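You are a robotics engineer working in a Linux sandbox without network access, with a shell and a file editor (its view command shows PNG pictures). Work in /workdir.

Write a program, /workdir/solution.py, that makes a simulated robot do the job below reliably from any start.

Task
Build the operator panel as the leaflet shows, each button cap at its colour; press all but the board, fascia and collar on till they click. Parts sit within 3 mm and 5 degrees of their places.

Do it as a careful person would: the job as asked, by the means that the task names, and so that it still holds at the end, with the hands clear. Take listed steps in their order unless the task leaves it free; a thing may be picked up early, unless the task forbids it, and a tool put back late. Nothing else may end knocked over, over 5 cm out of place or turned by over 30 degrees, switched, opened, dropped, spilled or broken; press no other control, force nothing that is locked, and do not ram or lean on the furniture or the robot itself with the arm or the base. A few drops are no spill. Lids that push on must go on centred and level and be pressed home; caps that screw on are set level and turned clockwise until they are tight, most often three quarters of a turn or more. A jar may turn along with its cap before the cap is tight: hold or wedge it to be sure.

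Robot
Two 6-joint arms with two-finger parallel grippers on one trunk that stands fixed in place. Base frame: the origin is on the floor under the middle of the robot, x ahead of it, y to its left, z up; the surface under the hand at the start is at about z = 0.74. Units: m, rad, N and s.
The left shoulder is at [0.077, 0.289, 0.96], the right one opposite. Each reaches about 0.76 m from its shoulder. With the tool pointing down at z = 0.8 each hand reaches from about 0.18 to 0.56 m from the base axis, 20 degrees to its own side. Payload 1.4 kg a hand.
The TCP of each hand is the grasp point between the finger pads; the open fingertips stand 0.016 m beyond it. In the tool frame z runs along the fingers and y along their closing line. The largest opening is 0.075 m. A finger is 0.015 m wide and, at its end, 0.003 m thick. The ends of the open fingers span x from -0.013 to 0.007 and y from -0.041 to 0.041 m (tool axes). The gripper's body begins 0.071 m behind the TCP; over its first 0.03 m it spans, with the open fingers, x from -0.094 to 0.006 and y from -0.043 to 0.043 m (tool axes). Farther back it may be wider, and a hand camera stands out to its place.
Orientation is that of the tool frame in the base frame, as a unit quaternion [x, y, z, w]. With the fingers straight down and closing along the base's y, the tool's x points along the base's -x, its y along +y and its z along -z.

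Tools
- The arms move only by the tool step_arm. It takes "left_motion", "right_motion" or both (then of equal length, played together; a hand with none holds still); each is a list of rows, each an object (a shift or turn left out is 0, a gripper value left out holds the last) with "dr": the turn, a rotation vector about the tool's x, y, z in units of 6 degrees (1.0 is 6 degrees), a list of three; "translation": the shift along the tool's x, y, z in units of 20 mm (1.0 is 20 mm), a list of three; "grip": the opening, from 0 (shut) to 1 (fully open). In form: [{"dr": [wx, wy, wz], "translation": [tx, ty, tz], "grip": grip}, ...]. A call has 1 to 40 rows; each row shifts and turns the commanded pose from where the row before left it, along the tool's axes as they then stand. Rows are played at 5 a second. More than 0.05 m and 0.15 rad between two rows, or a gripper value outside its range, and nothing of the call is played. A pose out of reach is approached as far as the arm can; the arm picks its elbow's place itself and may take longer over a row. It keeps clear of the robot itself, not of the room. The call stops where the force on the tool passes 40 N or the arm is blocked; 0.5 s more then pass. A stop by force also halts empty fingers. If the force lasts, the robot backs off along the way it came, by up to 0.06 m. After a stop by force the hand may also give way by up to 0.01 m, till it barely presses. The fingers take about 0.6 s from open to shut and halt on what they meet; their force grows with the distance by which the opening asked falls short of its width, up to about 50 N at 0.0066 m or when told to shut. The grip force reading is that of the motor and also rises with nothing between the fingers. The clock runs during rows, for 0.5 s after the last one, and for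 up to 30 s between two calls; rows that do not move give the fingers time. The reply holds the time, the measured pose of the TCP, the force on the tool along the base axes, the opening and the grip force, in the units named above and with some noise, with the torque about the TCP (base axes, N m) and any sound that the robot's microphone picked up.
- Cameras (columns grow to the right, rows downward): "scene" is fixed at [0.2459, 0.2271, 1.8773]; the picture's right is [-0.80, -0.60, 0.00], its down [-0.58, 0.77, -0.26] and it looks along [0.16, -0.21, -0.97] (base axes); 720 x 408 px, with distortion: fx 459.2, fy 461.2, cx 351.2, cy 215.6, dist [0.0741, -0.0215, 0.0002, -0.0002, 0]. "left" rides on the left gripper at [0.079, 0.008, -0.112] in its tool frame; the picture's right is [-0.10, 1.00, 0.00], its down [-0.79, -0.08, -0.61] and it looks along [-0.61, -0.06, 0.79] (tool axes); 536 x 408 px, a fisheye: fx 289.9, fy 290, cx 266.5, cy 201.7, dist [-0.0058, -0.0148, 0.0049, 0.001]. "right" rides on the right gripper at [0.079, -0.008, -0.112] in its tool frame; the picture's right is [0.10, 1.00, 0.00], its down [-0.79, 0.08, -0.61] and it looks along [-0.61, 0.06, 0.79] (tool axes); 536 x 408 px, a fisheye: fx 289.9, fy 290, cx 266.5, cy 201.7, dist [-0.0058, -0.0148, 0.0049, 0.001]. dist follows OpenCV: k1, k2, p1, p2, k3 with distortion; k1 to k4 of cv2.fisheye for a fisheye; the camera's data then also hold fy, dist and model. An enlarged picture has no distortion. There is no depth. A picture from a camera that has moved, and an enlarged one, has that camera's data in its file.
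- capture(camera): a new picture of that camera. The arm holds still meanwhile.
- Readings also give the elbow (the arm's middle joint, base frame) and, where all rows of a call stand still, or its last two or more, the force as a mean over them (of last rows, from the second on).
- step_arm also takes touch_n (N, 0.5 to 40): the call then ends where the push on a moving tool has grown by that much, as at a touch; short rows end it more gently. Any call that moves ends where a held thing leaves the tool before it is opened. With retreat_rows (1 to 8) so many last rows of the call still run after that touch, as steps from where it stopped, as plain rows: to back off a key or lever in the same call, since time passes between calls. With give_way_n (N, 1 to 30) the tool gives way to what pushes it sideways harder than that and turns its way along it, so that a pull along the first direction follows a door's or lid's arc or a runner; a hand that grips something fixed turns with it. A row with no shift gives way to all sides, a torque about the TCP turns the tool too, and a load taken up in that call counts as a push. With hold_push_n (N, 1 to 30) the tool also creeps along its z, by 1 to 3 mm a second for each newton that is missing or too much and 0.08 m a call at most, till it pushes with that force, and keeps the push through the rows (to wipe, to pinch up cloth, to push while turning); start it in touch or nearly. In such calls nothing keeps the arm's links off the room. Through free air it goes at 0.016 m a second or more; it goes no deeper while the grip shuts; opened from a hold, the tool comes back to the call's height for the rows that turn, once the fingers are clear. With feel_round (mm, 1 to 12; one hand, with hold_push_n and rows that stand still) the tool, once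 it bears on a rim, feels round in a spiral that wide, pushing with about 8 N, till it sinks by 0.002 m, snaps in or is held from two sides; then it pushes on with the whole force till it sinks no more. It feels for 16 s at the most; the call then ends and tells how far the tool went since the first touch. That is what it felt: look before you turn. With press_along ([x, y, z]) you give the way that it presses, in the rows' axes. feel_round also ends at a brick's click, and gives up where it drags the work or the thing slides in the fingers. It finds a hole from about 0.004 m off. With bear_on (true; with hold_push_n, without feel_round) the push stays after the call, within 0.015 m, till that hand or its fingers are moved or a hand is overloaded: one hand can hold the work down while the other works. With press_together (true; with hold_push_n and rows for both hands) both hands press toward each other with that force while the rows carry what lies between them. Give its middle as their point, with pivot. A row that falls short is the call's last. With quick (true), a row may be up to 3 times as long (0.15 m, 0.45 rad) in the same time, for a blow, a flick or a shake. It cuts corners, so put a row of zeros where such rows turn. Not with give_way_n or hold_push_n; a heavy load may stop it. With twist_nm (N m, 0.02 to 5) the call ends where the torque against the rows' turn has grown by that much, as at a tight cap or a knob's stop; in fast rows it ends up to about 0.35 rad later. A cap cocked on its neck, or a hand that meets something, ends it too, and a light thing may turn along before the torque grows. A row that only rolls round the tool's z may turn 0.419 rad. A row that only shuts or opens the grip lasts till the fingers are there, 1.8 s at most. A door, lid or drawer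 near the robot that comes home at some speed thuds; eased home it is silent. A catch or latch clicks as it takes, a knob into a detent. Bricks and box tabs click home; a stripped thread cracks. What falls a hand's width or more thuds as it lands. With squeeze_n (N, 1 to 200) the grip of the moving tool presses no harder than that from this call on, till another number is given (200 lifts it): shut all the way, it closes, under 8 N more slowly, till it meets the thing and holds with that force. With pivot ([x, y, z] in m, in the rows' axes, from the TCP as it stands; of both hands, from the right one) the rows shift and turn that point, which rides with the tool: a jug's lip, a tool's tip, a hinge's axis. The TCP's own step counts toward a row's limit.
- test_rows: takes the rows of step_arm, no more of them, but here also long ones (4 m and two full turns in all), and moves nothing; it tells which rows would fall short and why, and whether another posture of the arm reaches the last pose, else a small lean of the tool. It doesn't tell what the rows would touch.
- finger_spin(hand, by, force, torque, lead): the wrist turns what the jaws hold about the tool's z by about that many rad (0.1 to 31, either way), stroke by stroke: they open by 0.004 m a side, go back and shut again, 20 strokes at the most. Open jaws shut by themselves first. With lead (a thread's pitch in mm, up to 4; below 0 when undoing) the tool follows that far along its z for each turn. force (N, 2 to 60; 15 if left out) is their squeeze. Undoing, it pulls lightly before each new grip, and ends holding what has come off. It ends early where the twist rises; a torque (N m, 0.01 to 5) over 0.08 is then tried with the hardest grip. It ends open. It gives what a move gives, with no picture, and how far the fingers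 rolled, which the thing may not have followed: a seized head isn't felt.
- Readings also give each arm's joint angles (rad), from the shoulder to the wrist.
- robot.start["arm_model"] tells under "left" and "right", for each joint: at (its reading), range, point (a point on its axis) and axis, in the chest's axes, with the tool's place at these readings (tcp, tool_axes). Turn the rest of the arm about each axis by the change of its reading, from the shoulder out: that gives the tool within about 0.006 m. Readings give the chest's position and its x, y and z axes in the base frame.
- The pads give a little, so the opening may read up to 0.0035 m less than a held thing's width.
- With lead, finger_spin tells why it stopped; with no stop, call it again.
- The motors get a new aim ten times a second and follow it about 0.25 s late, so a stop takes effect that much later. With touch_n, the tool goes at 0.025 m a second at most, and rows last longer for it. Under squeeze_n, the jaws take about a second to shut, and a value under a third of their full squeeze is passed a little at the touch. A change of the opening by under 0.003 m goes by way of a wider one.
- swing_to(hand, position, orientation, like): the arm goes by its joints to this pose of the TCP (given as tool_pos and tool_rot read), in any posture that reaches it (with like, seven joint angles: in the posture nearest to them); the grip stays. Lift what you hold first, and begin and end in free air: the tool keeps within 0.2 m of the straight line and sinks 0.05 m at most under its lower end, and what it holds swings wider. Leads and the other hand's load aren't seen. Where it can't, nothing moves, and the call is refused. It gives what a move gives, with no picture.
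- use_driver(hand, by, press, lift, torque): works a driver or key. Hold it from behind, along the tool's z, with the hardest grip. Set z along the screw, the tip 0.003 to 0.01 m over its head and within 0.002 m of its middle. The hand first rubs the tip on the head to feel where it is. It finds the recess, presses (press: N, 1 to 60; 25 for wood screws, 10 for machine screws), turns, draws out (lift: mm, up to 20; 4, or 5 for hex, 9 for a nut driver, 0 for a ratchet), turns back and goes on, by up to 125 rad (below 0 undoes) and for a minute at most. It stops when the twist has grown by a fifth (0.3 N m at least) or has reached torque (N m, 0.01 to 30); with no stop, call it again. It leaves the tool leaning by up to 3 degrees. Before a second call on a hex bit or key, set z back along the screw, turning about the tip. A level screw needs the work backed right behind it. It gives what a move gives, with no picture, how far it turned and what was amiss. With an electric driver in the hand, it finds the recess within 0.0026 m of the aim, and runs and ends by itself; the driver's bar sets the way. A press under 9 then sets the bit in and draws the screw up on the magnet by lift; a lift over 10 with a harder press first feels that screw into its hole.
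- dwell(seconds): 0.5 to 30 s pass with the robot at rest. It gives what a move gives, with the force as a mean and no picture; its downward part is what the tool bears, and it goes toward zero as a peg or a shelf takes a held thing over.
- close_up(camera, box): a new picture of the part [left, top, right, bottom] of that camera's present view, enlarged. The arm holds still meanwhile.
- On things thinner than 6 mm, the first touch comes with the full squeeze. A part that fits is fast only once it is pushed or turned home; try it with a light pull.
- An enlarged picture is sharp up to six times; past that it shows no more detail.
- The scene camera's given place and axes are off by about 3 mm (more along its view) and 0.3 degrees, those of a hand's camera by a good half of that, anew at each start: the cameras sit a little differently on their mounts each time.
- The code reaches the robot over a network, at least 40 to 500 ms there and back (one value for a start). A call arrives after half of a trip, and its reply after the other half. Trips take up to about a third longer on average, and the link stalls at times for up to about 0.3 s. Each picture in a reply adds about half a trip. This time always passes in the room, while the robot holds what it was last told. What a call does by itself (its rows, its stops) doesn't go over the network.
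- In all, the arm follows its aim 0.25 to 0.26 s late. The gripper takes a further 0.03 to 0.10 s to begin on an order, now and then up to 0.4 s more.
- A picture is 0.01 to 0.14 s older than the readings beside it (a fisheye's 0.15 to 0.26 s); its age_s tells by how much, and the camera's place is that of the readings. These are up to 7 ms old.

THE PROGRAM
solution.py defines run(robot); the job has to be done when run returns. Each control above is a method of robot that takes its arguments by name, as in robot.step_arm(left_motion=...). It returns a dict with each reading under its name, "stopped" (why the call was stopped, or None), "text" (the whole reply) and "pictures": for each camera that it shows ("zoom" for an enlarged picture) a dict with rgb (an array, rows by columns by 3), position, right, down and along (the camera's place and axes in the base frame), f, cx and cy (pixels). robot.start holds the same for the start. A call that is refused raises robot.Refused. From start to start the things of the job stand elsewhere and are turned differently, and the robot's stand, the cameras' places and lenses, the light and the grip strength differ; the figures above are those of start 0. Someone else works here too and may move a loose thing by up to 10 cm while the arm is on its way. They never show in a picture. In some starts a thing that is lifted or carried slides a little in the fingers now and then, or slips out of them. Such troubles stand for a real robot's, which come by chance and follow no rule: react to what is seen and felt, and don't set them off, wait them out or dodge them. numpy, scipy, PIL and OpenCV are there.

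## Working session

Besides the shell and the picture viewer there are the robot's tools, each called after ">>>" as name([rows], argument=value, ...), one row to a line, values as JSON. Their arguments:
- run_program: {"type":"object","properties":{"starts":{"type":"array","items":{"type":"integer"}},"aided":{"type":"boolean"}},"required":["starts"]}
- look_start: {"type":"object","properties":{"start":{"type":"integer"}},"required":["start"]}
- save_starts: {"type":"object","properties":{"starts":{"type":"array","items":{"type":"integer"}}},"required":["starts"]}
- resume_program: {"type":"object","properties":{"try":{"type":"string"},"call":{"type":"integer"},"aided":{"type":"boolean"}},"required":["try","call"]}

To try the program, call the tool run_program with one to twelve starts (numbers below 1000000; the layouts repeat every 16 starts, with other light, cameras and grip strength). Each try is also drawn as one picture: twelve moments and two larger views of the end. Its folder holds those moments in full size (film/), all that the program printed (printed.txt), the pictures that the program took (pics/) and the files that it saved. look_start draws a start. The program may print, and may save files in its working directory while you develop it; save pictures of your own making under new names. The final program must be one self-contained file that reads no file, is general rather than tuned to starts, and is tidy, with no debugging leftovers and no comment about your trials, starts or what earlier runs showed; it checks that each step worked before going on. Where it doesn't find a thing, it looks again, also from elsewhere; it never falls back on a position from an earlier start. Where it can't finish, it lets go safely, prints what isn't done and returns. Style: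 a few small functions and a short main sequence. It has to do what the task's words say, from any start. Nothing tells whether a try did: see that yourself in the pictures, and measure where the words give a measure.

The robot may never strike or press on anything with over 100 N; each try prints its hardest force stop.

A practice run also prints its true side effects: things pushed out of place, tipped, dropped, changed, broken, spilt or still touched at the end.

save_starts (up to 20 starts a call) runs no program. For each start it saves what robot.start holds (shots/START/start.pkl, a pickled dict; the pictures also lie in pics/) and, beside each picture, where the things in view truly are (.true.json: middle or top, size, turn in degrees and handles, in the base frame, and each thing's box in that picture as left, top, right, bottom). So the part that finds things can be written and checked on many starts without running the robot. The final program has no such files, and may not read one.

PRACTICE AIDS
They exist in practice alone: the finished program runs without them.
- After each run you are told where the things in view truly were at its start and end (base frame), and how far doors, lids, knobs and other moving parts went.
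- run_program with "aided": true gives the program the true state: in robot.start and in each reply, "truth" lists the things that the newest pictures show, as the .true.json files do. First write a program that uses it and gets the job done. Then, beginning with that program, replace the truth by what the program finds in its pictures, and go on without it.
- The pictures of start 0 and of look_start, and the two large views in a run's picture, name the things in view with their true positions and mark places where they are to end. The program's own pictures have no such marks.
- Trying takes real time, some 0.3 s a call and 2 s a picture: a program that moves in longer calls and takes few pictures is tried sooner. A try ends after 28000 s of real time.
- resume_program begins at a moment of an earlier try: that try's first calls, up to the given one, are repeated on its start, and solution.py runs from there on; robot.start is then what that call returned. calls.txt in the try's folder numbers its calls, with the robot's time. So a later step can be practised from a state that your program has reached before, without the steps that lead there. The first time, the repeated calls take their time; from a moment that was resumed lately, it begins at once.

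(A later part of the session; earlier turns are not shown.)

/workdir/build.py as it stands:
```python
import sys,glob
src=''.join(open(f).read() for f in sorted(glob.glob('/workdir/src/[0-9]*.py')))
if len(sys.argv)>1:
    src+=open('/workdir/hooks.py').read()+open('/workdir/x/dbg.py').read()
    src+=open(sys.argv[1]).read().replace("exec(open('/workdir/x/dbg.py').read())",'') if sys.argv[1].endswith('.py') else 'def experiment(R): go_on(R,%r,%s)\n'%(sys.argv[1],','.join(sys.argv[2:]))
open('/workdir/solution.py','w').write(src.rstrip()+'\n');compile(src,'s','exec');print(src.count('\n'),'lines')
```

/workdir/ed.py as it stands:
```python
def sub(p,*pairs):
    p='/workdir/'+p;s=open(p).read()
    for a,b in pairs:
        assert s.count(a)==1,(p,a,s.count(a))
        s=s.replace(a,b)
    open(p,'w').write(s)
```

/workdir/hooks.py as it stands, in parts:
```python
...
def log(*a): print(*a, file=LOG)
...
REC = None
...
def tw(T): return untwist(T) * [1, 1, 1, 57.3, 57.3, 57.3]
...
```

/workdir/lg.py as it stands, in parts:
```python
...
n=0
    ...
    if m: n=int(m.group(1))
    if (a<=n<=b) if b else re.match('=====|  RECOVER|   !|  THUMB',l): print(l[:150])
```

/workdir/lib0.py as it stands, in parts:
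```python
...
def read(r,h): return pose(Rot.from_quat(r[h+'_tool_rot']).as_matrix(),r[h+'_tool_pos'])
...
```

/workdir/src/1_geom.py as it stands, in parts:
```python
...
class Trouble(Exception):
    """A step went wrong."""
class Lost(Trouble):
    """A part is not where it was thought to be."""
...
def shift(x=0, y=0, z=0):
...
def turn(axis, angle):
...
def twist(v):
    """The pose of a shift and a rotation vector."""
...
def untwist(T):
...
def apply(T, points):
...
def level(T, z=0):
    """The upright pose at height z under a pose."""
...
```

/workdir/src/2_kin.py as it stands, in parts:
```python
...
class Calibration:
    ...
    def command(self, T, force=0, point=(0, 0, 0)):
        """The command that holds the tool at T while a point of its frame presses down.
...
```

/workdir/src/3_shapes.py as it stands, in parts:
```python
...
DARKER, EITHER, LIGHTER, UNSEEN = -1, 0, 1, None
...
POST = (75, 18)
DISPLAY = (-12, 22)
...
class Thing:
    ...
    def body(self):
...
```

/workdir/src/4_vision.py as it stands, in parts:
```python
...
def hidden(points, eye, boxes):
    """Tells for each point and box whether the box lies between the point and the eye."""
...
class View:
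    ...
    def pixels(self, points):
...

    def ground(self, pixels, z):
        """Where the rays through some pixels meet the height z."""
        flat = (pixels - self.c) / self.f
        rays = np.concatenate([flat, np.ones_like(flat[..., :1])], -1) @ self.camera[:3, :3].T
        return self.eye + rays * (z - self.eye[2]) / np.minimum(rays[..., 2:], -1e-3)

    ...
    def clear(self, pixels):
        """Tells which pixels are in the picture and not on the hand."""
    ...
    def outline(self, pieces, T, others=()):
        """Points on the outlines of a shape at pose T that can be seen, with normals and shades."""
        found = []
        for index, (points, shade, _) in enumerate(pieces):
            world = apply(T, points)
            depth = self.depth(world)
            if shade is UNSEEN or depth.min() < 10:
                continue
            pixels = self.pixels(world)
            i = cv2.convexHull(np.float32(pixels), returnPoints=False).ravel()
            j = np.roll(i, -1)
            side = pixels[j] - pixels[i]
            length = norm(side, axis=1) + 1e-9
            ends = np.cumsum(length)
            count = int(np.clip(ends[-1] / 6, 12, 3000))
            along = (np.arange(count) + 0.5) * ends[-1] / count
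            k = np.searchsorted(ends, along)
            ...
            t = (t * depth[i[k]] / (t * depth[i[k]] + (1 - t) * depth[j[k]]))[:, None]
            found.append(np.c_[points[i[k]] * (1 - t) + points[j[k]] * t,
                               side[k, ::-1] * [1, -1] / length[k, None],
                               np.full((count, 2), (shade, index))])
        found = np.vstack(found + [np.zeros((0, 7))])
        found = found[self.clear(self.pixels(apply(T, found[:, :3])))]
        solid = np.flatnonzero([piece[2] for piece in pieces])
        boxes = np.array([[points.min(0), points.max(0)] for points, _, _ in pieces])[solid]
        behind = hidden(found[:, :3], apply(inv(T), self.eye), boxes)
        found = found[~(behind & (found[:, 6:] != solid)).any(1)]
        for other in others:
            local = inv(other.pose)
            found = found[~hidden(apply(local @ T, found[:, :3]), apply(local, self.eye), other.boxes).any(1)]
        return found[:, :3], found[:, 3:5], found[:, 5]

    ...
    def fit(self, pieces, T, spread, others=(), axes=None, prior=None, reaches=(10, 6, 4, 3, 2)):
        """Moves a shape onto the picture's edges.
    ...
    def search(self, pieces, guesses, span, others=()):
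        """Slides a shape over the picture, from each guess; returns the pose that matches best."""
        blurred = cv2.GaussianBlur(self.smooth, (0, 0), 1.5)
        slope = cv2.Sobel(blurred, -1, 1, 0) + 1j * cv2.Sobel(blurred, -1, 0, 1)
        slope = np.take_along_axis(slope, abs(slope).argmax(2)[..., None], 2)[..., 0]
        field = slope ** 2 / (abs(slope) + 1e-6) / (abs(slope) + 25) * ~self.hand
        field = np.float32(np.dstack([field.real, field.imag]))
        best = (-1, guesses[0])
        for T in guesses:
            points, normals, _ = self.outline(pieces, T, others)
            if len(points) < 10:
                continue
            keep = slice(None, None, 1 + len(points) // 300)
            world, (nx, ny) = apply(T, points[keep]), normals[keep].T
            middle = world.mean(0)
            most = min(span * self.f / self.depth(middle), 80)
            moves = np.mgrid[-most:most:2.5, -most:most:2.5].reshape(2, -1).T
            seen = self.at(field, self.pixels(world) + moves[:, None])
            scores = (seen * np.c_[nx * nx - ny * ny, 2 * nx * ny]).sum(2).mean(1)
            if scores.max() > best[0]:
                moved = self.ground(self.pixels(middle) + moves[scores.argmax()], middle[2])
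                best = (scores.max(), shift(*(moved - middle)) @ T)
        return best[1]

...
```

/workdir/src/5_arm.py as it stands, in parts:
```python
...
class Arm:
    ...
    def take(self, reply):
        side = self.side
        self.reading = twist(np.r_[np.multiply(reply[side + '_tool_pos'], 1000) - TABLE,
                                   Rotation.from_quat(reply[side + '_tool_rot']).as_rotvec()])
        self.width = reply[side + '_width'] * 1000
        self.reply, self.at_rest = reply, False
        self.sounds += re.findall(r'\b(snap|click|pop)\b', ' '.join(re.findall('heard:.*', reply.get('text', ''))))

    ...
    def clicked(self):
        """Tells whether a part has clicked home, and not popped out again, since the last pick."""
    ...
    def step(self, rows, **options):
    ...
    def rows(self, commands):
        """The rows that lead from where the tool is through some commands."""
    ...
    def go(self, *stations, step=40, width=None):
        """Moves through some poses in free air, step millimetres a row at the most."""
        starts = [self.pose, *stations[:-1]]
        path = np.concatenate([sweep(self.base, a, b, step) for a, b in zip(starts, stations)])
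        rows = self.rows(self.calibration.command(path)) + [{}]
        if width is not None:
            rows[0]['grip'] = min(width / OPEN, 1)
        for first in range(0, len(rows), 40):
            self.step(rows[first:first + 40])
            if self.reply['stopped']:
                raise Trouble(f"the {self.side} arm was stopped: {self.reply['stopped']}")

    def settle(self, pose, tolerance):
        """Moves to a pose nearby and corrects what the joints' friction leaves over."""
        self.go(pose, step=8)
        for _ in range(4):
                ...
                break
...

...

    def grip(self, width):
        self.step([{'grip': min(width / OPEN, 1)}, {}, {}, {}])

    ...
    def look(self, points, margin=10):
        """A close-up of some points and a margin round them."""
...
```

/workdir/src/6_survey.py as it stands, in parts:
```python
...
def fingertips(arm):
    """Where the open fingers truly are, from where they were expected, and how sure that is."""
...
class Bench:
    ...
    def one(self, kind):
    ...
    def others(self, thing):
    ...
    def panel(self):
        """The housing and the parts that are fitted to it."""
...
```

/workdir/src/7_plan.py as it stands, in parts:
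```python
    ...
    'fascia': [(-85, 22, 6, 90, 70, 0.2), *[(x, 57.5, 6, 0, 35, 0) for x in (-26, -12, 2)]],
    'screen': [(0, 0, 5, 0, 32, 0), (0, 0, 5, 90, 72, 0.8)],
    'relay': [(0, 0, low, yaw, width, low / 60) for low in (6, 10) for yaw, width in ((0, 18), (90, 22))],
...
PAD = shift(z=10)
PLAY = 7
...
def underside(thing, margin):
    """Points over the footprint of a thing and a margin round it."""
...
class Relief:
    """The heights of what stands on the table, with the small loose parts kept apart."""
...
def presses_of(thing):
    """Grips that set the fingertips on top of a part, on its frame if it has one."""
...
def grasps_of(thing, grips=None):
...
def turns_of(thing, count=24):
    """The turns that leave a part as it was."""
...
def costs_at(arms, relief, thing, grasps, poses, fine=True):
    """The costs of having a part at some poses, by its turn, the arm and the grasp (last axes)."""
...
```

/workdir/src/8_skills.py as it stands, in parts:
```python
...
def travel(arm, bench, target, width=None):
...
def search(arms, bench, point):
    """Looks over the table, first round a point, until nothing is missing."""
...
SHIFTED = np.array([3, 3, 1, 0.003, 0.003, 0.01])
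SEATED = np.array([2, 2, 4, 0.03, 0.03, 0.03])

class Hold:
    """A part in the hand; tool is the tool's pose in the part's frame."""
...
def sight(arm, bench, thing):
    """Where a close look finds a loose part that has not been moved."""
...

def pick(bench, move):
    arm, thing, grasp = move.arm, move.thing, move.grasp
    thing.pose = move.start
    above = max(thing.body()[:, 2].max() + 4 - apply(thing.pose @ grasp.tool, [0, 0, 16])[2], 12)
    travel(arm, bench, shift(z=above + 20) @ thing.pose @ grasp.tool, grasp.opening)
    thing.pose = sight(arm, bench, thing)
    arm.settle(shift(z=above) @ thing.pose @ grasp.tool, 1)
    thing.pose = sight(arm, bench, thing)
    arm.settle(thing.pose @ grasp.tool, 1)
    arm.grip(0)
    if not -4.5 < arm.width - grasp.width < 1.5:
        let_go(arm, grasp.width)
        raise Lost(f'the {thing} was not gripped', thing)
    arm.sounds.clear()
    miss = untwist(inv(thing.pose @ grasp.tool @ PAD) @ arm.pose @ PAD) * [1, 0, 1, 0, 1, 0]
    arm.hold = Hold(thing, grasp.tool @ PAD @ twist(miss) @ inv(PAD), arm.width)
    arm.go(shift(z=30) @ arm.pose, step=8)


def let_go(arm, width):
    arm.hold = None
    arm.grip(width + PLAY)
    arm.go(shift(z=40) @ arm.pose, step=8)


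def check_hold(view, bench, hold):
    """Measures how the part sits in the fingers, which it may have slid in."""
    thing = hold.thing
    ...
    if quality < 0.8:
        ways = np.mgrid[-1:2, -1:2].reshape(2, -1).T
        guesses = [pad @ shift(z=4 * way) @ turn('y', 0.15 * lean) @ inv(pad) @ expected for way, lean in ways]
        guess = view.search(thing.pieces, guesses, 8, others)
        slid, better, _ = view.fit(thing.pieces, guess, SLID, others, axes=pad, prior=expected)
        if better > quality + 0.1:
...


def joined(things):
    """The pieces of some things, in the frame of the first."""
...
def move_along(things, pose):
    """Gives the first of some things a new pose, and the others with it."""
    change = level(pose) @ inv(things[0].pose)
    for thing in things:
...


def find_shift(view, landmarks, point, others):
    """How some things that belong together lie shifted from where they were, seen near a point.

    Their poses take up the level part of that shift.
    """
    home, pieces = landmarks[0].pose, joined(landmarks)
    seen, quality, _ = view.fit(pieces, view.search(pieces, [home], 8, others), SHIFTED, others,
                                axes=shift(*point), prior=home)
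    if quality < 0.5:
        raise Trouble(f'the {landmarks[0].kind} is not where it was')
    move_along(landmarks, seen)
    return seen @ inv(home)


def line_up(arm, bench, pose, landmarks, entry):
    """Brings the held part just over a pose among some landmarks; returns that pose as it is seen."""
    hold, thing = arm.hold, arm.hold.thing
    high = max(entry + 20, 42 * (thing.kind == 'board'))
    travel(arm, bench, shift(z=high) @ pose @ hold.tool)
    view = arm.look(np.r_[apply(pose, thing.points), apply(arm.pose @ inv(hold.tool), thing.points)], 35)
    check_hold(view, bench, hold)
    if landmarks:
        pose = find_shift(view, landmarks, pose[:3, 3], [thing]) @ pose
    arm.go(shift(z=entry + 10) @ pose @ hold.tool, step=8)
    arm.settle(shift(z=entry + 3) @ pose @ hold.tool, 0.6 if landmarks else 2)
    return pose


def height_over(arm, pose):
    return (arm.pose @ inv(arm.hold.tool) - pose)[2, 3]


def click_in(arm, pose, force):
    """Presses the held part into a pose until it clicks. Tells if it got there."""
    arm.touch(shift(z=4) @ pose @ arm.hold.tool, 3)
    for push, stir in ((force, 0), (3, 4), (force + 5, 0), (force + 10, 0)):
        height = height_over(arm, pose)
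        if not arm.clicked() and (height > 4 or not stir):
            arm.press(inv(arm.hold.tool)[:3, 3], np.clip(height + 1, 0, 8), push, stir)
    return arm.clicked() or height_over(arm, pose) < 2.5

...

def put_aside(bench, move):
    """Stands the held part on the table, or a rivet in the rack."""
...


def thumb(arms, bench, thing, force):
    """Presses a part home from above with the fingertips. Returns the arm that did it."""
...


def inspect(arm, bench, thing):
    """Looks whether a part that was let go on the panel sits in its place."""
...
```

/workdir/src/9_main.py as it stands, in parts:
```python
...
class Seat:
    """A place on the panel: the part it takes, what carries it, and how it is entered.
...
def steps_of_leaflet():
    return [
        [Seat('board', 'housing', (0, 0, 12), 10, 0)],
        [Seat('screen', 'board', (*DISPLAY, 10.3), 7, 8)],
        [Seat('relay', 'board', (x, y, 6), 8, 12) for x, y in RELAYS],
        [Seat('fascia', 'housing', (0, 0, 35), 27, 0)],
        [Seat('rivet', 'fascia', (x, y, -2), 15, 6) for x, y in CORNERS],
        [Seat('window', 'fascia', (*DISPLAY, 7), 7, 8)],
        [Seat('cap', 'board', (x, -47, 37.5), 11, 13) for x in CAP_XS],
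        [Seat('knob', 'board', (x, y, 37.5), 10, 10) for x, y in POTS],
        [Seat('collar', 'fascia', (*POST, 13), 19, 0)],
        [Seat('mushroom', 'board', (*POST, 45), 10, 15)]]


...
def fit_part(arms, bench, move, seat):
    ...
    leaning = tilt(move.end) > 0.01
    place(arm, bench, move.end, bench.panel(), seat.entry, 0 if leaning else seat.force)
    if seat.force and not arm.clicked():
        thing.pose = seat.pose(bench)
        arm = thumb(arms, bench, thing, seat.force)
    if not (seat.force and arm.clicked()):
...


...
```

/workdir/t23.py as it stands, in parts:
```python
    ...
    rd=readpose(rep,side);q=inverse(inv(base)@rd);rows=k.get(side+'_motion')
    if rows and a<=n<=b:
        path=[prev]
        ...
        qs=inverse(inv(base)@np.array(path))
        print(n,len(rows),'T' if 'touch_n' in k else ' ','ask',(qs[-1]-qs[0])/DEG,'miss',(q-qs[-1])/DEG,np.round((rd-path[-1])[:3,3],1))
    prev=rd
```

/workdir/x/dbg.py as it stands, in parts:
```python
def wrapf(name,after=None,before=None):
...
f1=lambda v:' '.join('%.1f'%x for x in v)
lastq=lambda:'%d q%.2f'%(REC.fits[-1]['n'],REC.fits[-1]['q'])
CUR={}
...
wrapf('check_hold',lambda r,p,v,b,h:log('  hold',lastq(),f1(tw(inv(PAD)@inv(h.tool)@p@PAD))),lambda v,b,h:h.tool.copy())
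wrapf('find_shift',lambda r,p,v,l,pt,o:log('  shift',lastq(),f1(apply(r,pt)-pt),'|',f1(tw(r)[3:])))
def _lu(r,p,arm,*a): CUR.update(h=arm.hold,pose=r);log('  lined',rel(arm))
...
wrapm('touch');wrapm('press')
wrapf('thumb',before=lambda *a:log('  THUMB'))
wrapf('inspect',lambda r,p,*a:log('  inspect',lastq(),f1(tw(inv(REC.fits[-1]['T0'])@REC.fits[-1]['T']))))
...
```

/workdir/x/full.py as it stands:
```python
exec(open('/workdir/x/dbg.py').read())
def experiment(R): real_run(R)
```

View /workdir/v/a.png

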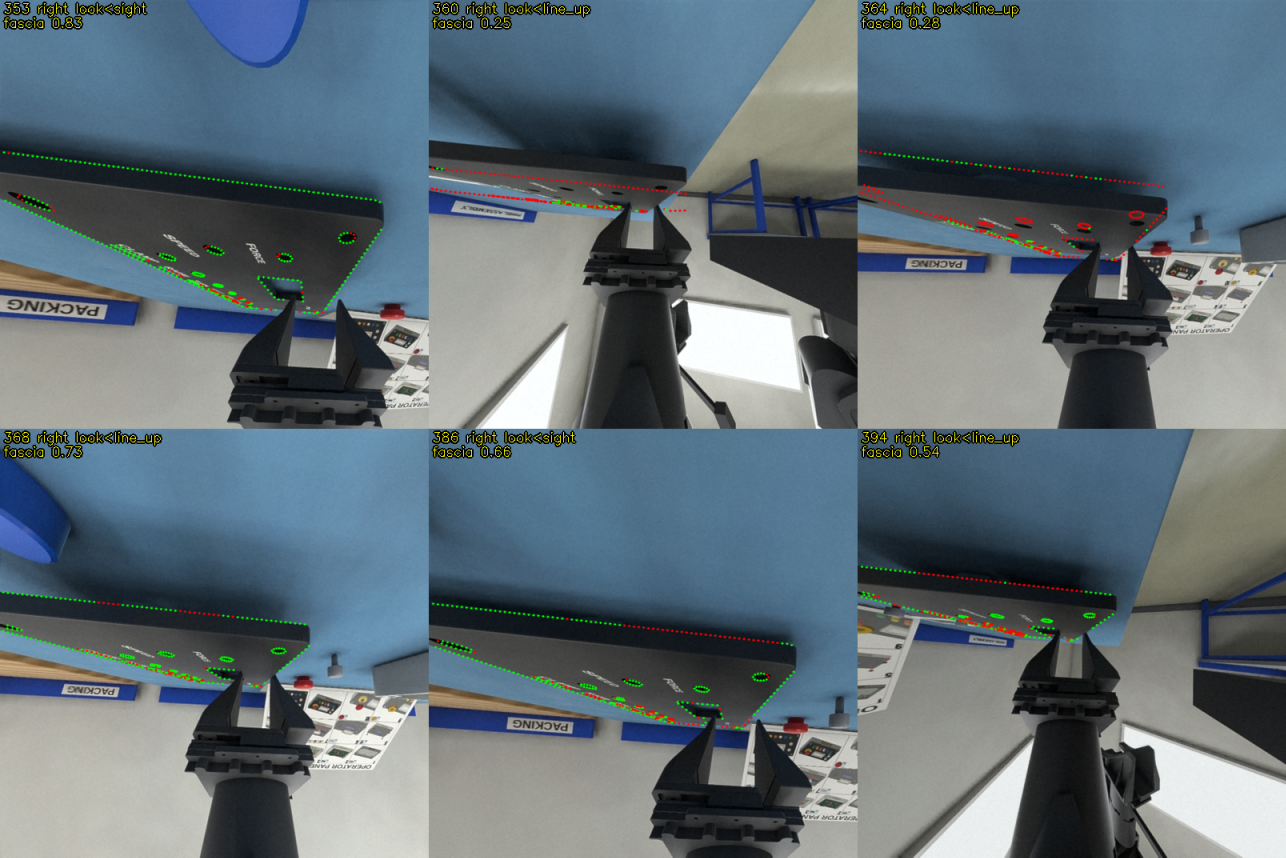

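```bash
cd /workdir && cp -r src old/src_ctx5a && python - <<'E'
import ed,re
def cut(path,a,b,new):
    p='/workdir/'+path;s=open(p).read();i=s.index(a);j=s.index(b,i) if b else len(s);open(p,'w').write(s[:i]+new+s[j:])
cut('src/5_arm.py','    def settle(self','    def grip(self','''    def height_over(self, pose):
        return (self.pose - pose)[2, 3]

    def lower(self, pose):
        """Comes down to a pose in short steps, so that no joint turns back. Tells if it got there."""
        stalls = 0
        for _ in range(20):
            height = self.height_over(pose)
            if height < 2 or stalls == 2:
                break
            self.go(shift(z=height - height / np.ceil(height / 7)) @ pose, step=4)
            stalls = stalls + 1 if height - self.height_over(pose) < 1.5 else 0
        return height < 3

    def rise(self, height):
        """Goes straight up, also when the command lay deep in what was under the tool."""
        goal = shift(z=height) @ self.pose
        for _ in range(3):
            if self.height_over(goal) < -height / 2:
                self.go(goal, step=8)

    def press(self, pose, point, force):
        """Presses a point of the tool's frame down, with the tool at a pose, and eases off."""
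        forces = force * np.r_[np.linspace(0, 1, 8), np.ones(5), np.linspace(1, 0, 6)]
        heights = np.interp(np.arange(len(forces)), (-1, 5), (self.height_over(pose), 0))
        self.step(self.rows(self.calibration.command(shift(z=heights) @ pose, forces, point)) + [{}])

    def press_home(self, depth, point, force):
        """Presses down by some depth, harder each time, until there is a click."""
        pose = shift(z=-depth) @ self.pose
        for push in (force, force + 5, force + 10):
            if not self.clicked():
                self.press(pose, point, push)

''')
ed.sub('src/4_vision.py',
("""    def ground(self, pixels, z):
        \"\"\"Where the rays through some pixels meet the height z.\"\"\"
        flat = (pixels - self.c) / self.f
        rays = np.concatenate([flat, np.ones_like(flat[..., :1])], -1) @ self.camera[:3, :3].T
""","""    def rays(self, pixels):
        flat = (pixels - self.c) / self.f
        return np.concatenate([flat, np.ones_like(flat[..., :1])], -1) @ self.camera[:3, :3].T

    def ground(self, pixels, z):
        \"\"\"Where the rays through some pixels meet the height z.\"\"\"
        rays = self.rays(pixels)
"""),
("moved = self.ground(self.pixels(middle) + moves[scores.argmax()], middle[2])","moved = self.eye + self.depth(middle) * self.rays(self.pixels(middle) + moves[scores.argmax()])"),
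("""        found = []
        for index, (points, shade, _) in enumerate(pieces):
            world = apply(T, points)
            depth = self.depth(world)
            if shade is UNSEEN or depth.min() < 10:
                continue
""","""        found, eye = [], apply(inv(T), self.eye)
        for index, (points, shade, _) in enumerate(pieces):
            world = apply(T, points)
            depth = self.depth(world)
            edge_on = np.ptp(points[:, 2]) < 0.5 and eye[2] - points[0, 2] < 0.15 * norm(eye - points.mean(0))
            if shade is UNSEEN or edge_on or depth.min() < 10:
                continue
"""),
("behind = hidden(found[:, :3], apply(inv(T), self.eye), boxes)","behind = hidden(found[:, :3], eye, boxes)"))
ed.sub('src/7_plan.py',("(0, 0, 5, 90, 72, 0.8)","(0, 0, 5, 90, 72, 2.5)"))
cut('src/8_skills.py','def pick(bench','def check_hold','''def pick(bench, move):
    arm, thing, grasp = move.arm, move.thing, move.grasp
    thing.pose = move.start
    above = max(thing.body()[:, 2].max() + 6 - apply(thing.pose @ grasp.tool, [0, 0, 16])[2], 14)
    travel(arm, bench, shift(z=above + 20) @ thing.pose @ grasp.tool, grasp.opening)
    for height in (above, 0):
        thing.pose = sight(arm, bench, thing)
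        if not arm.lower(shift(z=height) @ thing.pose @ grasp.tool):
            arm.rise(40)
            raise Lost(f'the fingers did not get down to the {thing}', thing)
    arm.grip(0)
    if not -4.5 < arm.width - grasp.width < 1.5:
        let_go(arm, grasp.width)
        raise Lost(f'the {thing} was not gripped', thing)
    arm.sounds.clear()
    miss = untwist(inv(thing.pose @ grasp.tool @ PAD) @ arm.pose @ PAD) * [1, 0, 1, 0, 1, 0]
    arm.hold = Hold(thing, grasp.tool @ PAD @ twist(miss) @ inv(PAD), arm.width)
    arm.rise(30)


def let_go(arm, width):
    arm.hold = None
    arm.grip(width + PLAY)
    arm.rise(40)


''')
ed.sub('src/8_skills.py',
("""        ways = np.mgrid[-1:2, -1:2].reshape(2, -1).T
        guesses = [pad @ shift(z=4 * way) @ turn('y', 0.15 * lean) @ inv(pad) @ expected for way, lean in ways]
        guess = view.search(thing.pieces, guesses, 8, others)
""","""        leans = np.linspace(-0.36, 0.36, 25 if thing.size[0] > 100 else 7)
        guess = view.search(thing.pieces, pad @ turn('y', leans) @ inv(pad) @ expected, 8, others)
"""))
cut('src/8_skills.py','def find_shift','def put_aside','''def find_shift(view, landmarks, point, others):
    """How some things that belong together lie shifted from where they were, seen near a point.

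    Their poses take up the level part of that shift. They have some play among each other,
    so the first of them has the last word.
    """
    main, home, pieces = landmarks[0], landmarks[0].pose, joined(landmarks)
    seen, quality, _ = view.fit(pieces, view.search(pieces, [home], 8, others), SHIFTED, others,
                                axes=shift(*point), prior=home)
    move_along(landmarks, seen if quality > 0.35 else home)
    exact, alone, _ = view.fit(main.pieces, seen, LOOSE_FIT, [*others, *landmarks[1:]], axes=shift(*point))
    if quality < 0.35 or max(quality, alone) < 0.55:
        raise Trouble(f'the {main.kind} is not where it was')
    return (exact if alone > 0.55 else seen) @ inv(home)


def line_up(arm, bench, pose, landmarks):
    """Looks at the held part and at a pose among some landmarks; returns that pose as it is seen."""
    hold, thing = arm.hold, arm.hold.thing
    view = arm.look(np.r_[apply(pose, thing.points), apply(arm.pose @ inv(hold.tool), thing.points)], 35)
    check_hold(view, bench, hold)
    return find_shift(view, landmarks, pose[:3, 3], [thing]) @ pose if landmarks else pose


def enter(arm, pose, entry, force):
    """Lowers the held part into a pose, and presses it home once it has entered. Tells if it got there."""
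    tool = pose @ arm.hold.tool
    arm.go(shift(z=entry + 9) @ tool, step=8)
    arm.lower(shift(z=entry + 2) @ tool)
    arm.lower(shift(z=entry - 5 if force else -4) @ tool)
    if force and arm.height_over(tool) < entry - 2:
        arm.press_home(np.clip(arm.height_over(tool) + 1, 0, 11), inv(arm.hold.tool)[:3, 3], force)
    return arm.clicked() or arm.height_over(tool) < 2.5


def place(arm, bench, pose, landmarks=(), entry=0, force=0):
    """Puts the held part into a pose among some landmarks and lets it go.

    Where it catches on a rim, it is lifted and tried at the likeliest spot beside.
    """
    hold, anchor = arm.hold, landmarks[0] if landmarks else bench.one('rack')
    offset = inv(anchor.pose) @ pose
    spots = np.mgrid[-5:5.1:0.5, -5:5.1:0.5].reshape(2, -1).T
    chances = np.exp(-(spots ** 2).sum(1) / 8)
    travel(arm, bench, shift(z=entry + 22) @ pose @ hold.tool)
    for _ in range(10):
        seen = line_up(arm, bench, anchor.pose @ offset, landmarks)
        if enter(arm, shift(*spots[chances.argmax()]) @ seen, entry, force):
            hold.thing.pose = anchor.pose @ offset
            return let_go(arm, hold.width)
        missed = (arm.pose @ inv(hold.tool) - seen)[:3, 3]
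        chances *= 1 - 0.95 * np.exp(-((spots - missed[:2]) ** 2).sum(1) / 5)
        arm.rise(entry + 30 - missed[2])
    raise Trouble(f'the {hold.thing} did not go into its place')


''')
cut('src/8_skills.py','def thumb(arms',None,'''def thumb(arms, bench, thing, landmarks, force):
    """Presses a part home from above with the fingertips. Returns the arm that did it."""
    presses = grasps_of(thing, presses_of(thing))
    costs = costs_at(arms, Relief(bench, bench.others(thing)), thing, presses, thing.pose) + presses.cost
    if costs.min() == np.inf:
        raise Trouble(f'the {thing} cannot be pressed')
    n, a, k = np.unravel_index(costs.argmin(), costs.shape)
    arm, tool = arms[a], turns_of(thing)[n] @ presses.tool[k]
    travel(arm, bench, shift(z=28) @ thing.pose @ tool, presses.opening[k])
    arm.sounds.clear()
    goal = inspect(arm, thing, landmarks, 9) @ tool
    arm.lower(shift(z=-3) @ goal)
    arm.press_home(np.clip(arm.height_over(goal) + 2, 0, 8), apply(inv(tool), thing.middle * 2), force)
    arm.rise(35)
    return arm


def inspect(arm, thing, landmarks, most=3):
    """Makes sure that a part stands over its place on the panel, no higher than most; returns that place."""
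    view = arm.look(thing.body(), 30)
    before = thing.pose
    place = find_shift(view, [*landmarks, thing], before[:3, 3], []) @ before
    guess = view.search(thing.pieces, [place], most, landmarks) if most > 3 else place
    seen, quality, _ = view.fit(thing.pieces, guess, SEATED, landmarks, prior=place)
    error = inv(place) @ seen
    if quality < 0.5 or norm(error[:2, 3]) > 2.5 or abs(apply(error, underside(thing, 0))[:, 2] - 0.5).max() > most:
        thing.pose = thing.pose @ error
        raise Trouble(f'the {thing} does not sit in its place')
    return place
''')
ed.sub('src/8_skills.py',("SEATED = np","LOOSE_FIT = np.array([0.8, 0.8, 0.3, 0.001, 0.001, 0.005])\nSEATED = np"))
ed.sub('src/9_main.py',
("(0, 0, 12), 10, 0)","(0, 0, 12), 28, 0)"),("10.3), 7, 8)","10.3), 5.7, 8)"),("(x, y, 6), 8, 12)","(x, y, 6), 7.6, 12)"),
("(0, 0, 35), 27, 0)","(0, 0, 35), 26, 0)"),("(*DISPLAY, 7), 7, 8)","(*DISPLAY, 7), 6, 8)"),("37.5), 11, 13)","37.5), 8.5, 13)"),
("37.5), 10, 10)","37.5), 8.5, 10)"),("Seat('collar', 'fascia', (*POST, 13), 19, 0)","Seat('collar', 'board', (*POST, 36), 18, 0)"),("45), 10, 15)","45), 9, 15)"),
("""    place(arm, bench, move.end, bench.panel(), seat.entry, 0 if leaning else seat.force)
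""","""    landmarks = sorted(bench.panel(), key=lambda part: part.kind != seat.base)
    place(arm, bench, move.end, landmarks, seat.entry, 0 if leaning else seat.force)
"""),("thumb(arms, bench, thing, seat.force)","thumb(arms, bench, thing, landmarks, seat.force)"),("inspect(arm, bench, thing)","inspect(arm, thing, landmarks)"))
cut('x/dbg.py',"wrapf('find_shift'","wrapf('thumb'",'''wrapf('find_shift',lambda r,p,v,l,pt,o:log('  shift',lastq(),'joint %.2f'%REC.fits[-2]['q'],f1(apply(r,pt)-pt),'refine',f1(apply(REC.fits[-1]['T']@inv(REC.fits[-1]['T0']),pt)-pt)))
def _lu(r,p,arm,*a): CUR.update(h=arm.hold,pose=r)
wrapf('line_up',_lu)
def rel(arm): return f1(tw(inv(shift(*CUR['pose'][:3,3]))@arm.pose@inv(CUR['h'].tool)@inv(CUR['pose'])@shift(*CUR['pose'][:3,3])))
def wrapm(name):
    f=getattr(Arm,name)
    def g(s,*a,**k):
        n=REC.n;r=f(s,*a,**k)
        log('   ',REC.n,name,'x%d'%(REC.n-n),f1(a[2:]),':',rel(s) if CUR and s.hold else f1((s.pose-a[0])[:3,3]),'Fz %.1f'%s.reply[s.side+'_wrist_force'][2],'SNAP' if s.clicked() and s.hold or s.clicked() and name=='press' else '')
        return r
    setattr(Arm,name,g)
wrapm('lower');wrapm('press')
wrapf('enter',lambda r,p,*a:r or log('  CAUGHT',REC.n))
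''')
E
sed -i "s/|  THUMB',l)/|  THUMB|  CAUGHT',l)/" lg.py
python build.py x/full.py
```

```text
1786 lines
```

```bash
cd /workdir && python - <<'E'
import ed
ed.sub('src/8_skills.py',("change = level(pose) @ inv(things[0].pose)","change = level(pose, things[0].pose[2, 3]) @ inv(things[0].pose)"))
E
python build.py 023_start5 146 4
```

```text
1785 lines
```

>>> resume_program(try="023_start5", call=146)

```text
start 5: the program ran to its end; ended at 422 s after 162 calls; force stops 0; side effects: none; picture: runs/024_start5/film.png
truly, at the start (base frame, m): green circuit board middle [0.637, 0.398, 0.767], turned 44.0 degrees; black fascia middle [0.647, -0.313, 0.747], turned 11.0 degrees; yellow collar middle [0.338, -0.382, 0.744], turned -8.0 degrees; orange relay middle [0.658, 0.135, 0.749], turned -15.0 degrees; orange relay middle [0.313, 0.108, 0.749], turned -95.0 degrees; blue screen middle [0.364, 0.371, 0.747], turned 119.0 degrees; grey push rivet middle [0.569, 0.196, 0.753], turned -159.0 degrees; grey push rivet middle [0.531, 0.248, 0.753], turned -180.0 degrees; grey push rivet middle [0.565, -0.142, 0.753], turned -55.0 degrees; grey push rivet middle [0.4, -0.056, 0.753], turned 162.0 degrees; white glass window middle [0.414, 0.239, 0.747], turned -81.0 degrees; green button cap middle [0.325, -0.293, 0.748], turned 142.0 degrees; blue button cap middle [0.486, -0.307, 0.748], turned 46.0 degrees; white button cap middle [0.343, -0.084, 0.748], turned -41.0 degrees; orange button cap middle [0.446, -0.175, 0.748], turned 52.0 degrees; yellow button cap middle [0.433, -0.304, 0.748], turned -142.0 degrees
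truly, at the end (base frame, m): green circuit board middle [0.515, 0.05, 0.779], turned -90.0 degrees; black fascia middle [0.647, -0.313, 0.747], turned 11.0 degrees; yellow collar middle [0.338, -0.382, 0.744], turned -8.0 degrees; orange relay middle [0.496, 0.006, 0.768], turned -90.0 degrees; orange relay middle [0.496, 0.098, 0.768], turned -90.0 degrees; blue screen middle [0.537, 0.062, 0.77], turned 90.0 degrees; grey push rivet middle [0.569, 0.196, 0.753], turned -159.0 degrees; grey push rivet middle [0.531, 0.248, 0.753], turned -180.0 degrees; grey push rivet middle [0.565, -0.142, 0.753], turned -55.0 degrees; grey push rivet middle [0.4, -0.056, 0.753], turned 162.0 degrees; white glass window middle [0.414, 0.239, 0.747], turned -81.0 degrees; green button cap middle [0.325, -0.293, 0.748], turned 142.0 degrees; blue button cap middle [0.486, -0.307, 0.748], turned 46.0 degrees; white button cap middle [0.343, -0.084, 0.748], turned -41.0 degrees; orange button cap middle [0.446, -0.175, 0.748], turned 52.0 degrees; yellow button cap middle [0.433, -0.304, 0.748], turned -142.0 degrees
the fingers did not get down to the relay; looking again
calls 308 real 330 wait 325
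```

```bash
cd /workdir && python lg.py 024_start5 0 999
```

```text
===== 146 board l p15 w47 [643. 400.] -> [507.  56.] FINAL
  sight 149 q0.89 1.6 -0.2 0.4 0.0
    154 lower x5  : 0.2 -0.5 -0.8 Fz -0.4
  sight 156 q0.91 -0.2 0.3 0.3 -0.0
    162 lower x6  : 1.2 0.9 1.3 Fz 1.3
  picked w46.2 -2.2 -0.1 -0.4
  hold 168 q0.88 -0.8 0.1 -0.1 -0.5 -0.0 -0.2
  shift 168 q0.96 joint 0.96 -0.2 -1.6 -0.2 refine -0.0 -0.0 -0.0
    170 lower x1  : -1.8 -0.9 28.7 0.0 0.5 -0.1 Fz -2.1
    177 lower x7  : -0.4 0.1 0.9 -0.0 0.1 -0.1 Fz 2.0
  shift 181 q0.91 joint 0.76 0.0 -0.0 0.1 refine -0.2 -0.0 -0.1
  inspect 181 q0.86 0.3 0.4 0.3 0.0 0.1 -0.0
@181
===== 181 screen l p30 w32 [370. 385.] -> [530.  65.] FINAL
  sight 184 q0.68 1.2 -1.0 0.3 0.1
    188 lower x4  : -0.6 -0.1 0.2 Fz 1.3
  sight 190 q0.87 -0.3 -0.1 -0.0 -0.2
    193 lower x3  : -1.6 -0.2 -0.5 Fz 0.1
  picked w31.1 1.1 0.1 0.2
  hold 198 q0.80 0.2 0.0 -0.0 -0.1 -0.1 0.1
  shift 198 q0.78 joint 0.81 0.1 -0.2 -0.3 refine 0.2 0.1 0.0
    199 lower x0  : -3.0 2.1 9.6 0.5 0.3 0.0 Fz -0.1
    202 lower x3  : 0.2 0.3 0.2 -0.1 -0.1 0.0 Fz 2.2
    203 press x1 8.0 : -0.5 0.8 -0.9 -0.3 0.3 0.2 Fz 2.0 SNAP
@205
===== 205 relay l p10 w22 [308. 123.] -> [490. 103.] FINAL
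  sight 208 q0.94 0.5 -1.0 -0.3 -0.1
    213 lower x5  : -0.2 -0.1 -0.9 Fz -0.1
  sight 215 q0.90 0.1 0.1 -0.4 -0.0
    218 lower x3  : 1.2 0.1 0.5 Fz -0.1
  picked w21.0 -0.6 0.5 -0.1
  hold 223 q0.92 -0.5 0.0 0.2 -0.1 2.2 0.2
  shift 223 q0.77 joint 0.82 0.5 2.9 -0.1 refine -0.0 -0.0 0.1
    225 lower x1  : -0.0 0.4 7.0 -0.2 -0.0 -0.1 Fz 1.2
    227 lower x2  : -0.1 -0.1 5.9 0.1 0.3 -0.1 Fz 2.3
  CAUGHT 227
  hold 230 q0.86 -0.2 0.1 0.3 0.0 0.7 0.0
  shift 230 q0.77 joint 0.77 -0.7 -0.7 0.1 refine -0.0 -0.0 0.1
    234 lower x3  : 1.9 1.6 10.5 0.0 0.2 -0.1 Fz -0.3
    238 lower x4  : 1.2 1.0 4.7 -0.2 -0.0 -0.0 Fz 3.0
    239 press x1 12.0 : 1.1 0.7 -1.5 0.1 0.2 0.0 Fz 3.8 SNAP
@241
===== 241 relay l p35 w18 [652. 137.] -> [486.  13.] FINAL
  sight 244 q1.00 2.1 0.1 0.3 -0.2
    250 lower x6  : -2.7 1.6 -6.4 Fz -0.1
  sight 252 q0.97 -0.3 -0.3 0.2 -0.3
    254 lower x2  : 2.4 -0.5 7.5 Fz 0.6
  RECOVER 255 the fingers did not get down to the relay
===== 259 relay l p35 w18 [652. 135.] -> [486.  13.] FINAL
  sight 262 q1.00 1.4 2.5 0.5 0.1
    267 lower x5  : 0.1 -0.9 1.8 Fz -0.2
  sight 269 q0.99 -0.3 -1.5 -0.0 -0.3
    272 lower x3  : 0.2 0.1 0.6 Fz 0.4
  picked w16.8 -0.6 0.1 -0.2
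  hold 277 q0.98 0.3 0.0 -0.1 -0.1 0.8 0.1
  shift 277 q0.81 joint 0.79 -1.0 -1.2 0.3 refine -0.0 -0.0 0.0
    279 lower x1  : -0.4 0.6 8.2 0.1 0.1 -0.3 Fz 0.1
    281 lower x2  : 2.7 -1.8 7.8 -0.6 -0.7 0.2 Fz 3.6
  CAUGHT 281
  hold 285 q0.98 -0.1 -0.0 0.1 -0.1 0.5 0.1
  shift 285 q0.79 joint 0.78 1.4 1.2 0.4 refine 0.0 0.0 0.0
    289 lower x3  : -0.9 -0.5 11.0 -0.1 0.1 0.1 Fz 1.0
    292 lower x3  : 1.1 -1.2 7.7 -0.4 -0.2 -0.1 Fz 5.1
  CAUGHT 292
  hold 296 q0.98 -0.0 0.0 -0.0 0.0 0.1 0.0
  shift 296 q0.80 joint 0.79 0.3 0.5 0.6 refine -0.0 -0.0 -0.0
    300 lower x3  : -0.4 1.2 11.4 0.0 0.0 0.1 Fz 0.1
    304 lower x4  : -1.5 -0.3 5.4 -0.2 0.4 0.0 Fz 4.6
    305 press x1 12.0 : -1.4 -0.5 -0.6 -0.4 0.2 -0.1 Fz 3.6 SNAP
@308
```

```bash
cd /workdir && sed -i 's/    if rows and a<=n<=b:/    if name=="dwell" and a<=n<=b: print(n,"dwell",np.round((rd-prev)[:3,3],1))\n    if rows and a<=n<=b:/; s/np.round((rd-path\[-1\])\[:3,3\],1))/"dz %.1f"%(path[-1]-prev)[2,3],np.round((rd-path[-1])[:3,3],1),"elbow %.2f"%(q[2]-KINK))/' t23.py; python t23.py 024_start5 left 242 255 | cut -c1-170;python t23.py 024_start5 left 195 202 | cut -c1-170
```

```text
242 12   ask [  8.98  16.65 -26.6  -14.64  -5.06 -23.68] miss [-0.26  0.79 -3.66  2.54  0.43  0.24] dz -6.0 [ 2.6 -2.5  9.7] elbow 0.34
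243 dwell [0.5 0.2 0.7]
245 3   ask [ 0.26  0.08  1.02 -0.64 -0.49 -0.45] miss [-0.04 -0.26  1.62 -1.57  0.35 -0.08] dz -6.0 [ 0.3  0.6 -4.4] elbow 0.39
246 3   ask [ 0.04  0.92 -0.43 -0.28 -0.43  0.12] miss [ 0.12 -0.18 -0.49  0.41 -0.09 -0.12] dz -6.5 [1.3 0.8 4.1] elbow 0.37
247 3   ask [-0.12  0.26  0.69 -0.69  0.09  0.12] miss [-0.02 -0.52  1.   -0.52 -0.07 -0.11] dz -5.7 [-0.8 -0.2  0.2] elbow 0.40
248 3   ask [ 0.02  0.84 -0.37 -0.44  0.07  0.11] miss [ 0.11 -0.71  1.35 -0.59 -0.34 -0.04] dz -5.9 [-1.3  0.6  0.3] elbow 0.42
249 3   ask [-0.11  1.1  -0.78 -0.36  0.34  0.04] miss [-0.05  0.55 -1.62  0.91 -0.12  0.06] dz -6.1 [ 1.5 -1.4  2.5] elbow 0.38
250 2   ask [ 0.05 -0.55  1.62 -0.91  0.12 -0.06] miss [ 0.13 -0.31  1.93 -1.2  -0.27 -0.06] dz -2.5 [-2.8  1.4 -6.4] elbow 0.44
251 dwell [0. 0. 0.]
253 3   ask [-0.09  0.17  0.77 -1.58  0.08 -0.22] miss [-0.07  0.13 -1.1   0.91  0.15  0.16] dz -3.8 [ 1.  -0.7  3.8] elbow 0.43
254 2   ask [ 0.04  0.26  0.3  -0.46 -0.17 -0.1 ] miss [-0.03 -0.12 -0.37 -0.08  0.24  0.16] dz -3.7 [ 2.4 -0.3  3.6] elbow 0.43
255 7   ask [ 0.02 -2.16 -4.79  6.96 -0.01 -0.02] miss [ 0.03  1.09  0.7  -0.71 -0.    0.02] dz 40.0 [ -2.9   1.1 -14.5] elbow 0.36
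195 5   ask [-0.03 -5.08 -1.48  6.57  0.    0.04] miss [ 0.14  0.47  0.46 -0.4  -0.1  -0.02] dz 29.9 [-2.9 -0.7 -3.7] elbow 1.93
196 26   ask [-42.75  41.09 -80.15  30.45   1.09  15.34] miss [ 0.05  0.12 -1.99  1.06  0.45 -0.17] dz 25.1 [4.8 0.1 7.7] elbow 0.50
197 dwell [0. 0. 0.]
199 4   ask [ 0.    0.38  4.02 -3.51 -0.52  0.08] miss [-0.12  0.21  0.64 -0.29  0.33  0.12] dz -20.9 [-2.5  0.8 -5. ] elbow 0.58
200 3   ask [ 0.02  0.9  -0.63 -0.75 -0.29  0.04] miss [-0.01 -0.03 -0.41  0.43 -0.07 -0.06] dz -4.5 [ 0.2 -0.4  2.1] elbow 0.56
201 3   ask [ 0.01  0.33  0.86 -1.17  0.07  0.07] miss [ 0.11 -0.2  -0.6   0.67 -0.   -0.08] dz -6.6 [1.2 0.6 4.4] elbow 0.57
202 3   ask [-0.11  0.2   0.6  -0.67  0.    0.08] miss [ 0.07 -0.13  0.39 -0.37 -0.1  -0.04] dz -4.4 [ 0.2  0.3 -0.5] elbow 0.58
```

```bash
cd /workdir && cat >> ed.py <<'E'
def cut(path,a,b,new):
    p='/workdir/'+path;s=open(p).read();assert s.count(a)==1,(a,s.count(a));i=s.index(a);j=s.index(b,i) if b else len(s);open(p,'w').write(s[:i]+new+s[j:])
E
python - <<'E'
import ed
ed.cut('src/5_arm.py','        stalls = 0\n','    def rise','''        lag = 0
        for _ in range(20):
            height = self.height_over(pose)
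            if height < 2 or lag > 11 or (lag > 3 and self.force > 6):
                break
            drop = height / np.ceil(height / 7)
            self.go(shift(z=height - drop) @ pose, step=4)
            short = self.height_over(pose) - (height - drop)
            lag = lag + short if short > 0.4 * drop else 0
        return height < 3

''')
ed.sub('src/5_arm.py',("        self.reply, self.at_rest = reply, False\n","        self.force, self.stopped, self.at_rest = reply[side + '_wrist_force'][2], reply['stopped'], False\n"),
("""            if self.reply['stopped']:
                raise Trouble(f"the {self.side} arm was stopped: {self.reply['stopped']}")""","""            if self.stopped:
                raise Trouble(f'the {self.side} arm was {self.stopped}')"""))
ed.cut('src/8_skills.py','    tool = pose @ arm.hold.tool\n','    return arm.clicked() or','''    tool, point = pose @ arm.hold.tool, inv(arm.hold.tool)[:3, 3]
    arm.go(shift(z=entry + 13) @ tool, step=8)
    arm.lower(shift(z=entry + 2) @ tool)
    arm.lower(shift(z=entry - 5 if force else -4) @ tool)
    if force and arm.height_over(tool) > entry - 2.5:
        arm.press(shift(z=-2) @ arm.pose, point, 4)
    if force and arm.height_over(tool) < entry - 2.5:
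        arm.press_home(np.clip(arm.height_over(tool) + 1, 0, 11), point, force)
''')
ed.sub('x/dbg.py',("s.reply[s.side+'_wrist_force'][2]","s.force"))
E
python build.py x/full.py
```

```text
1790 lines
```

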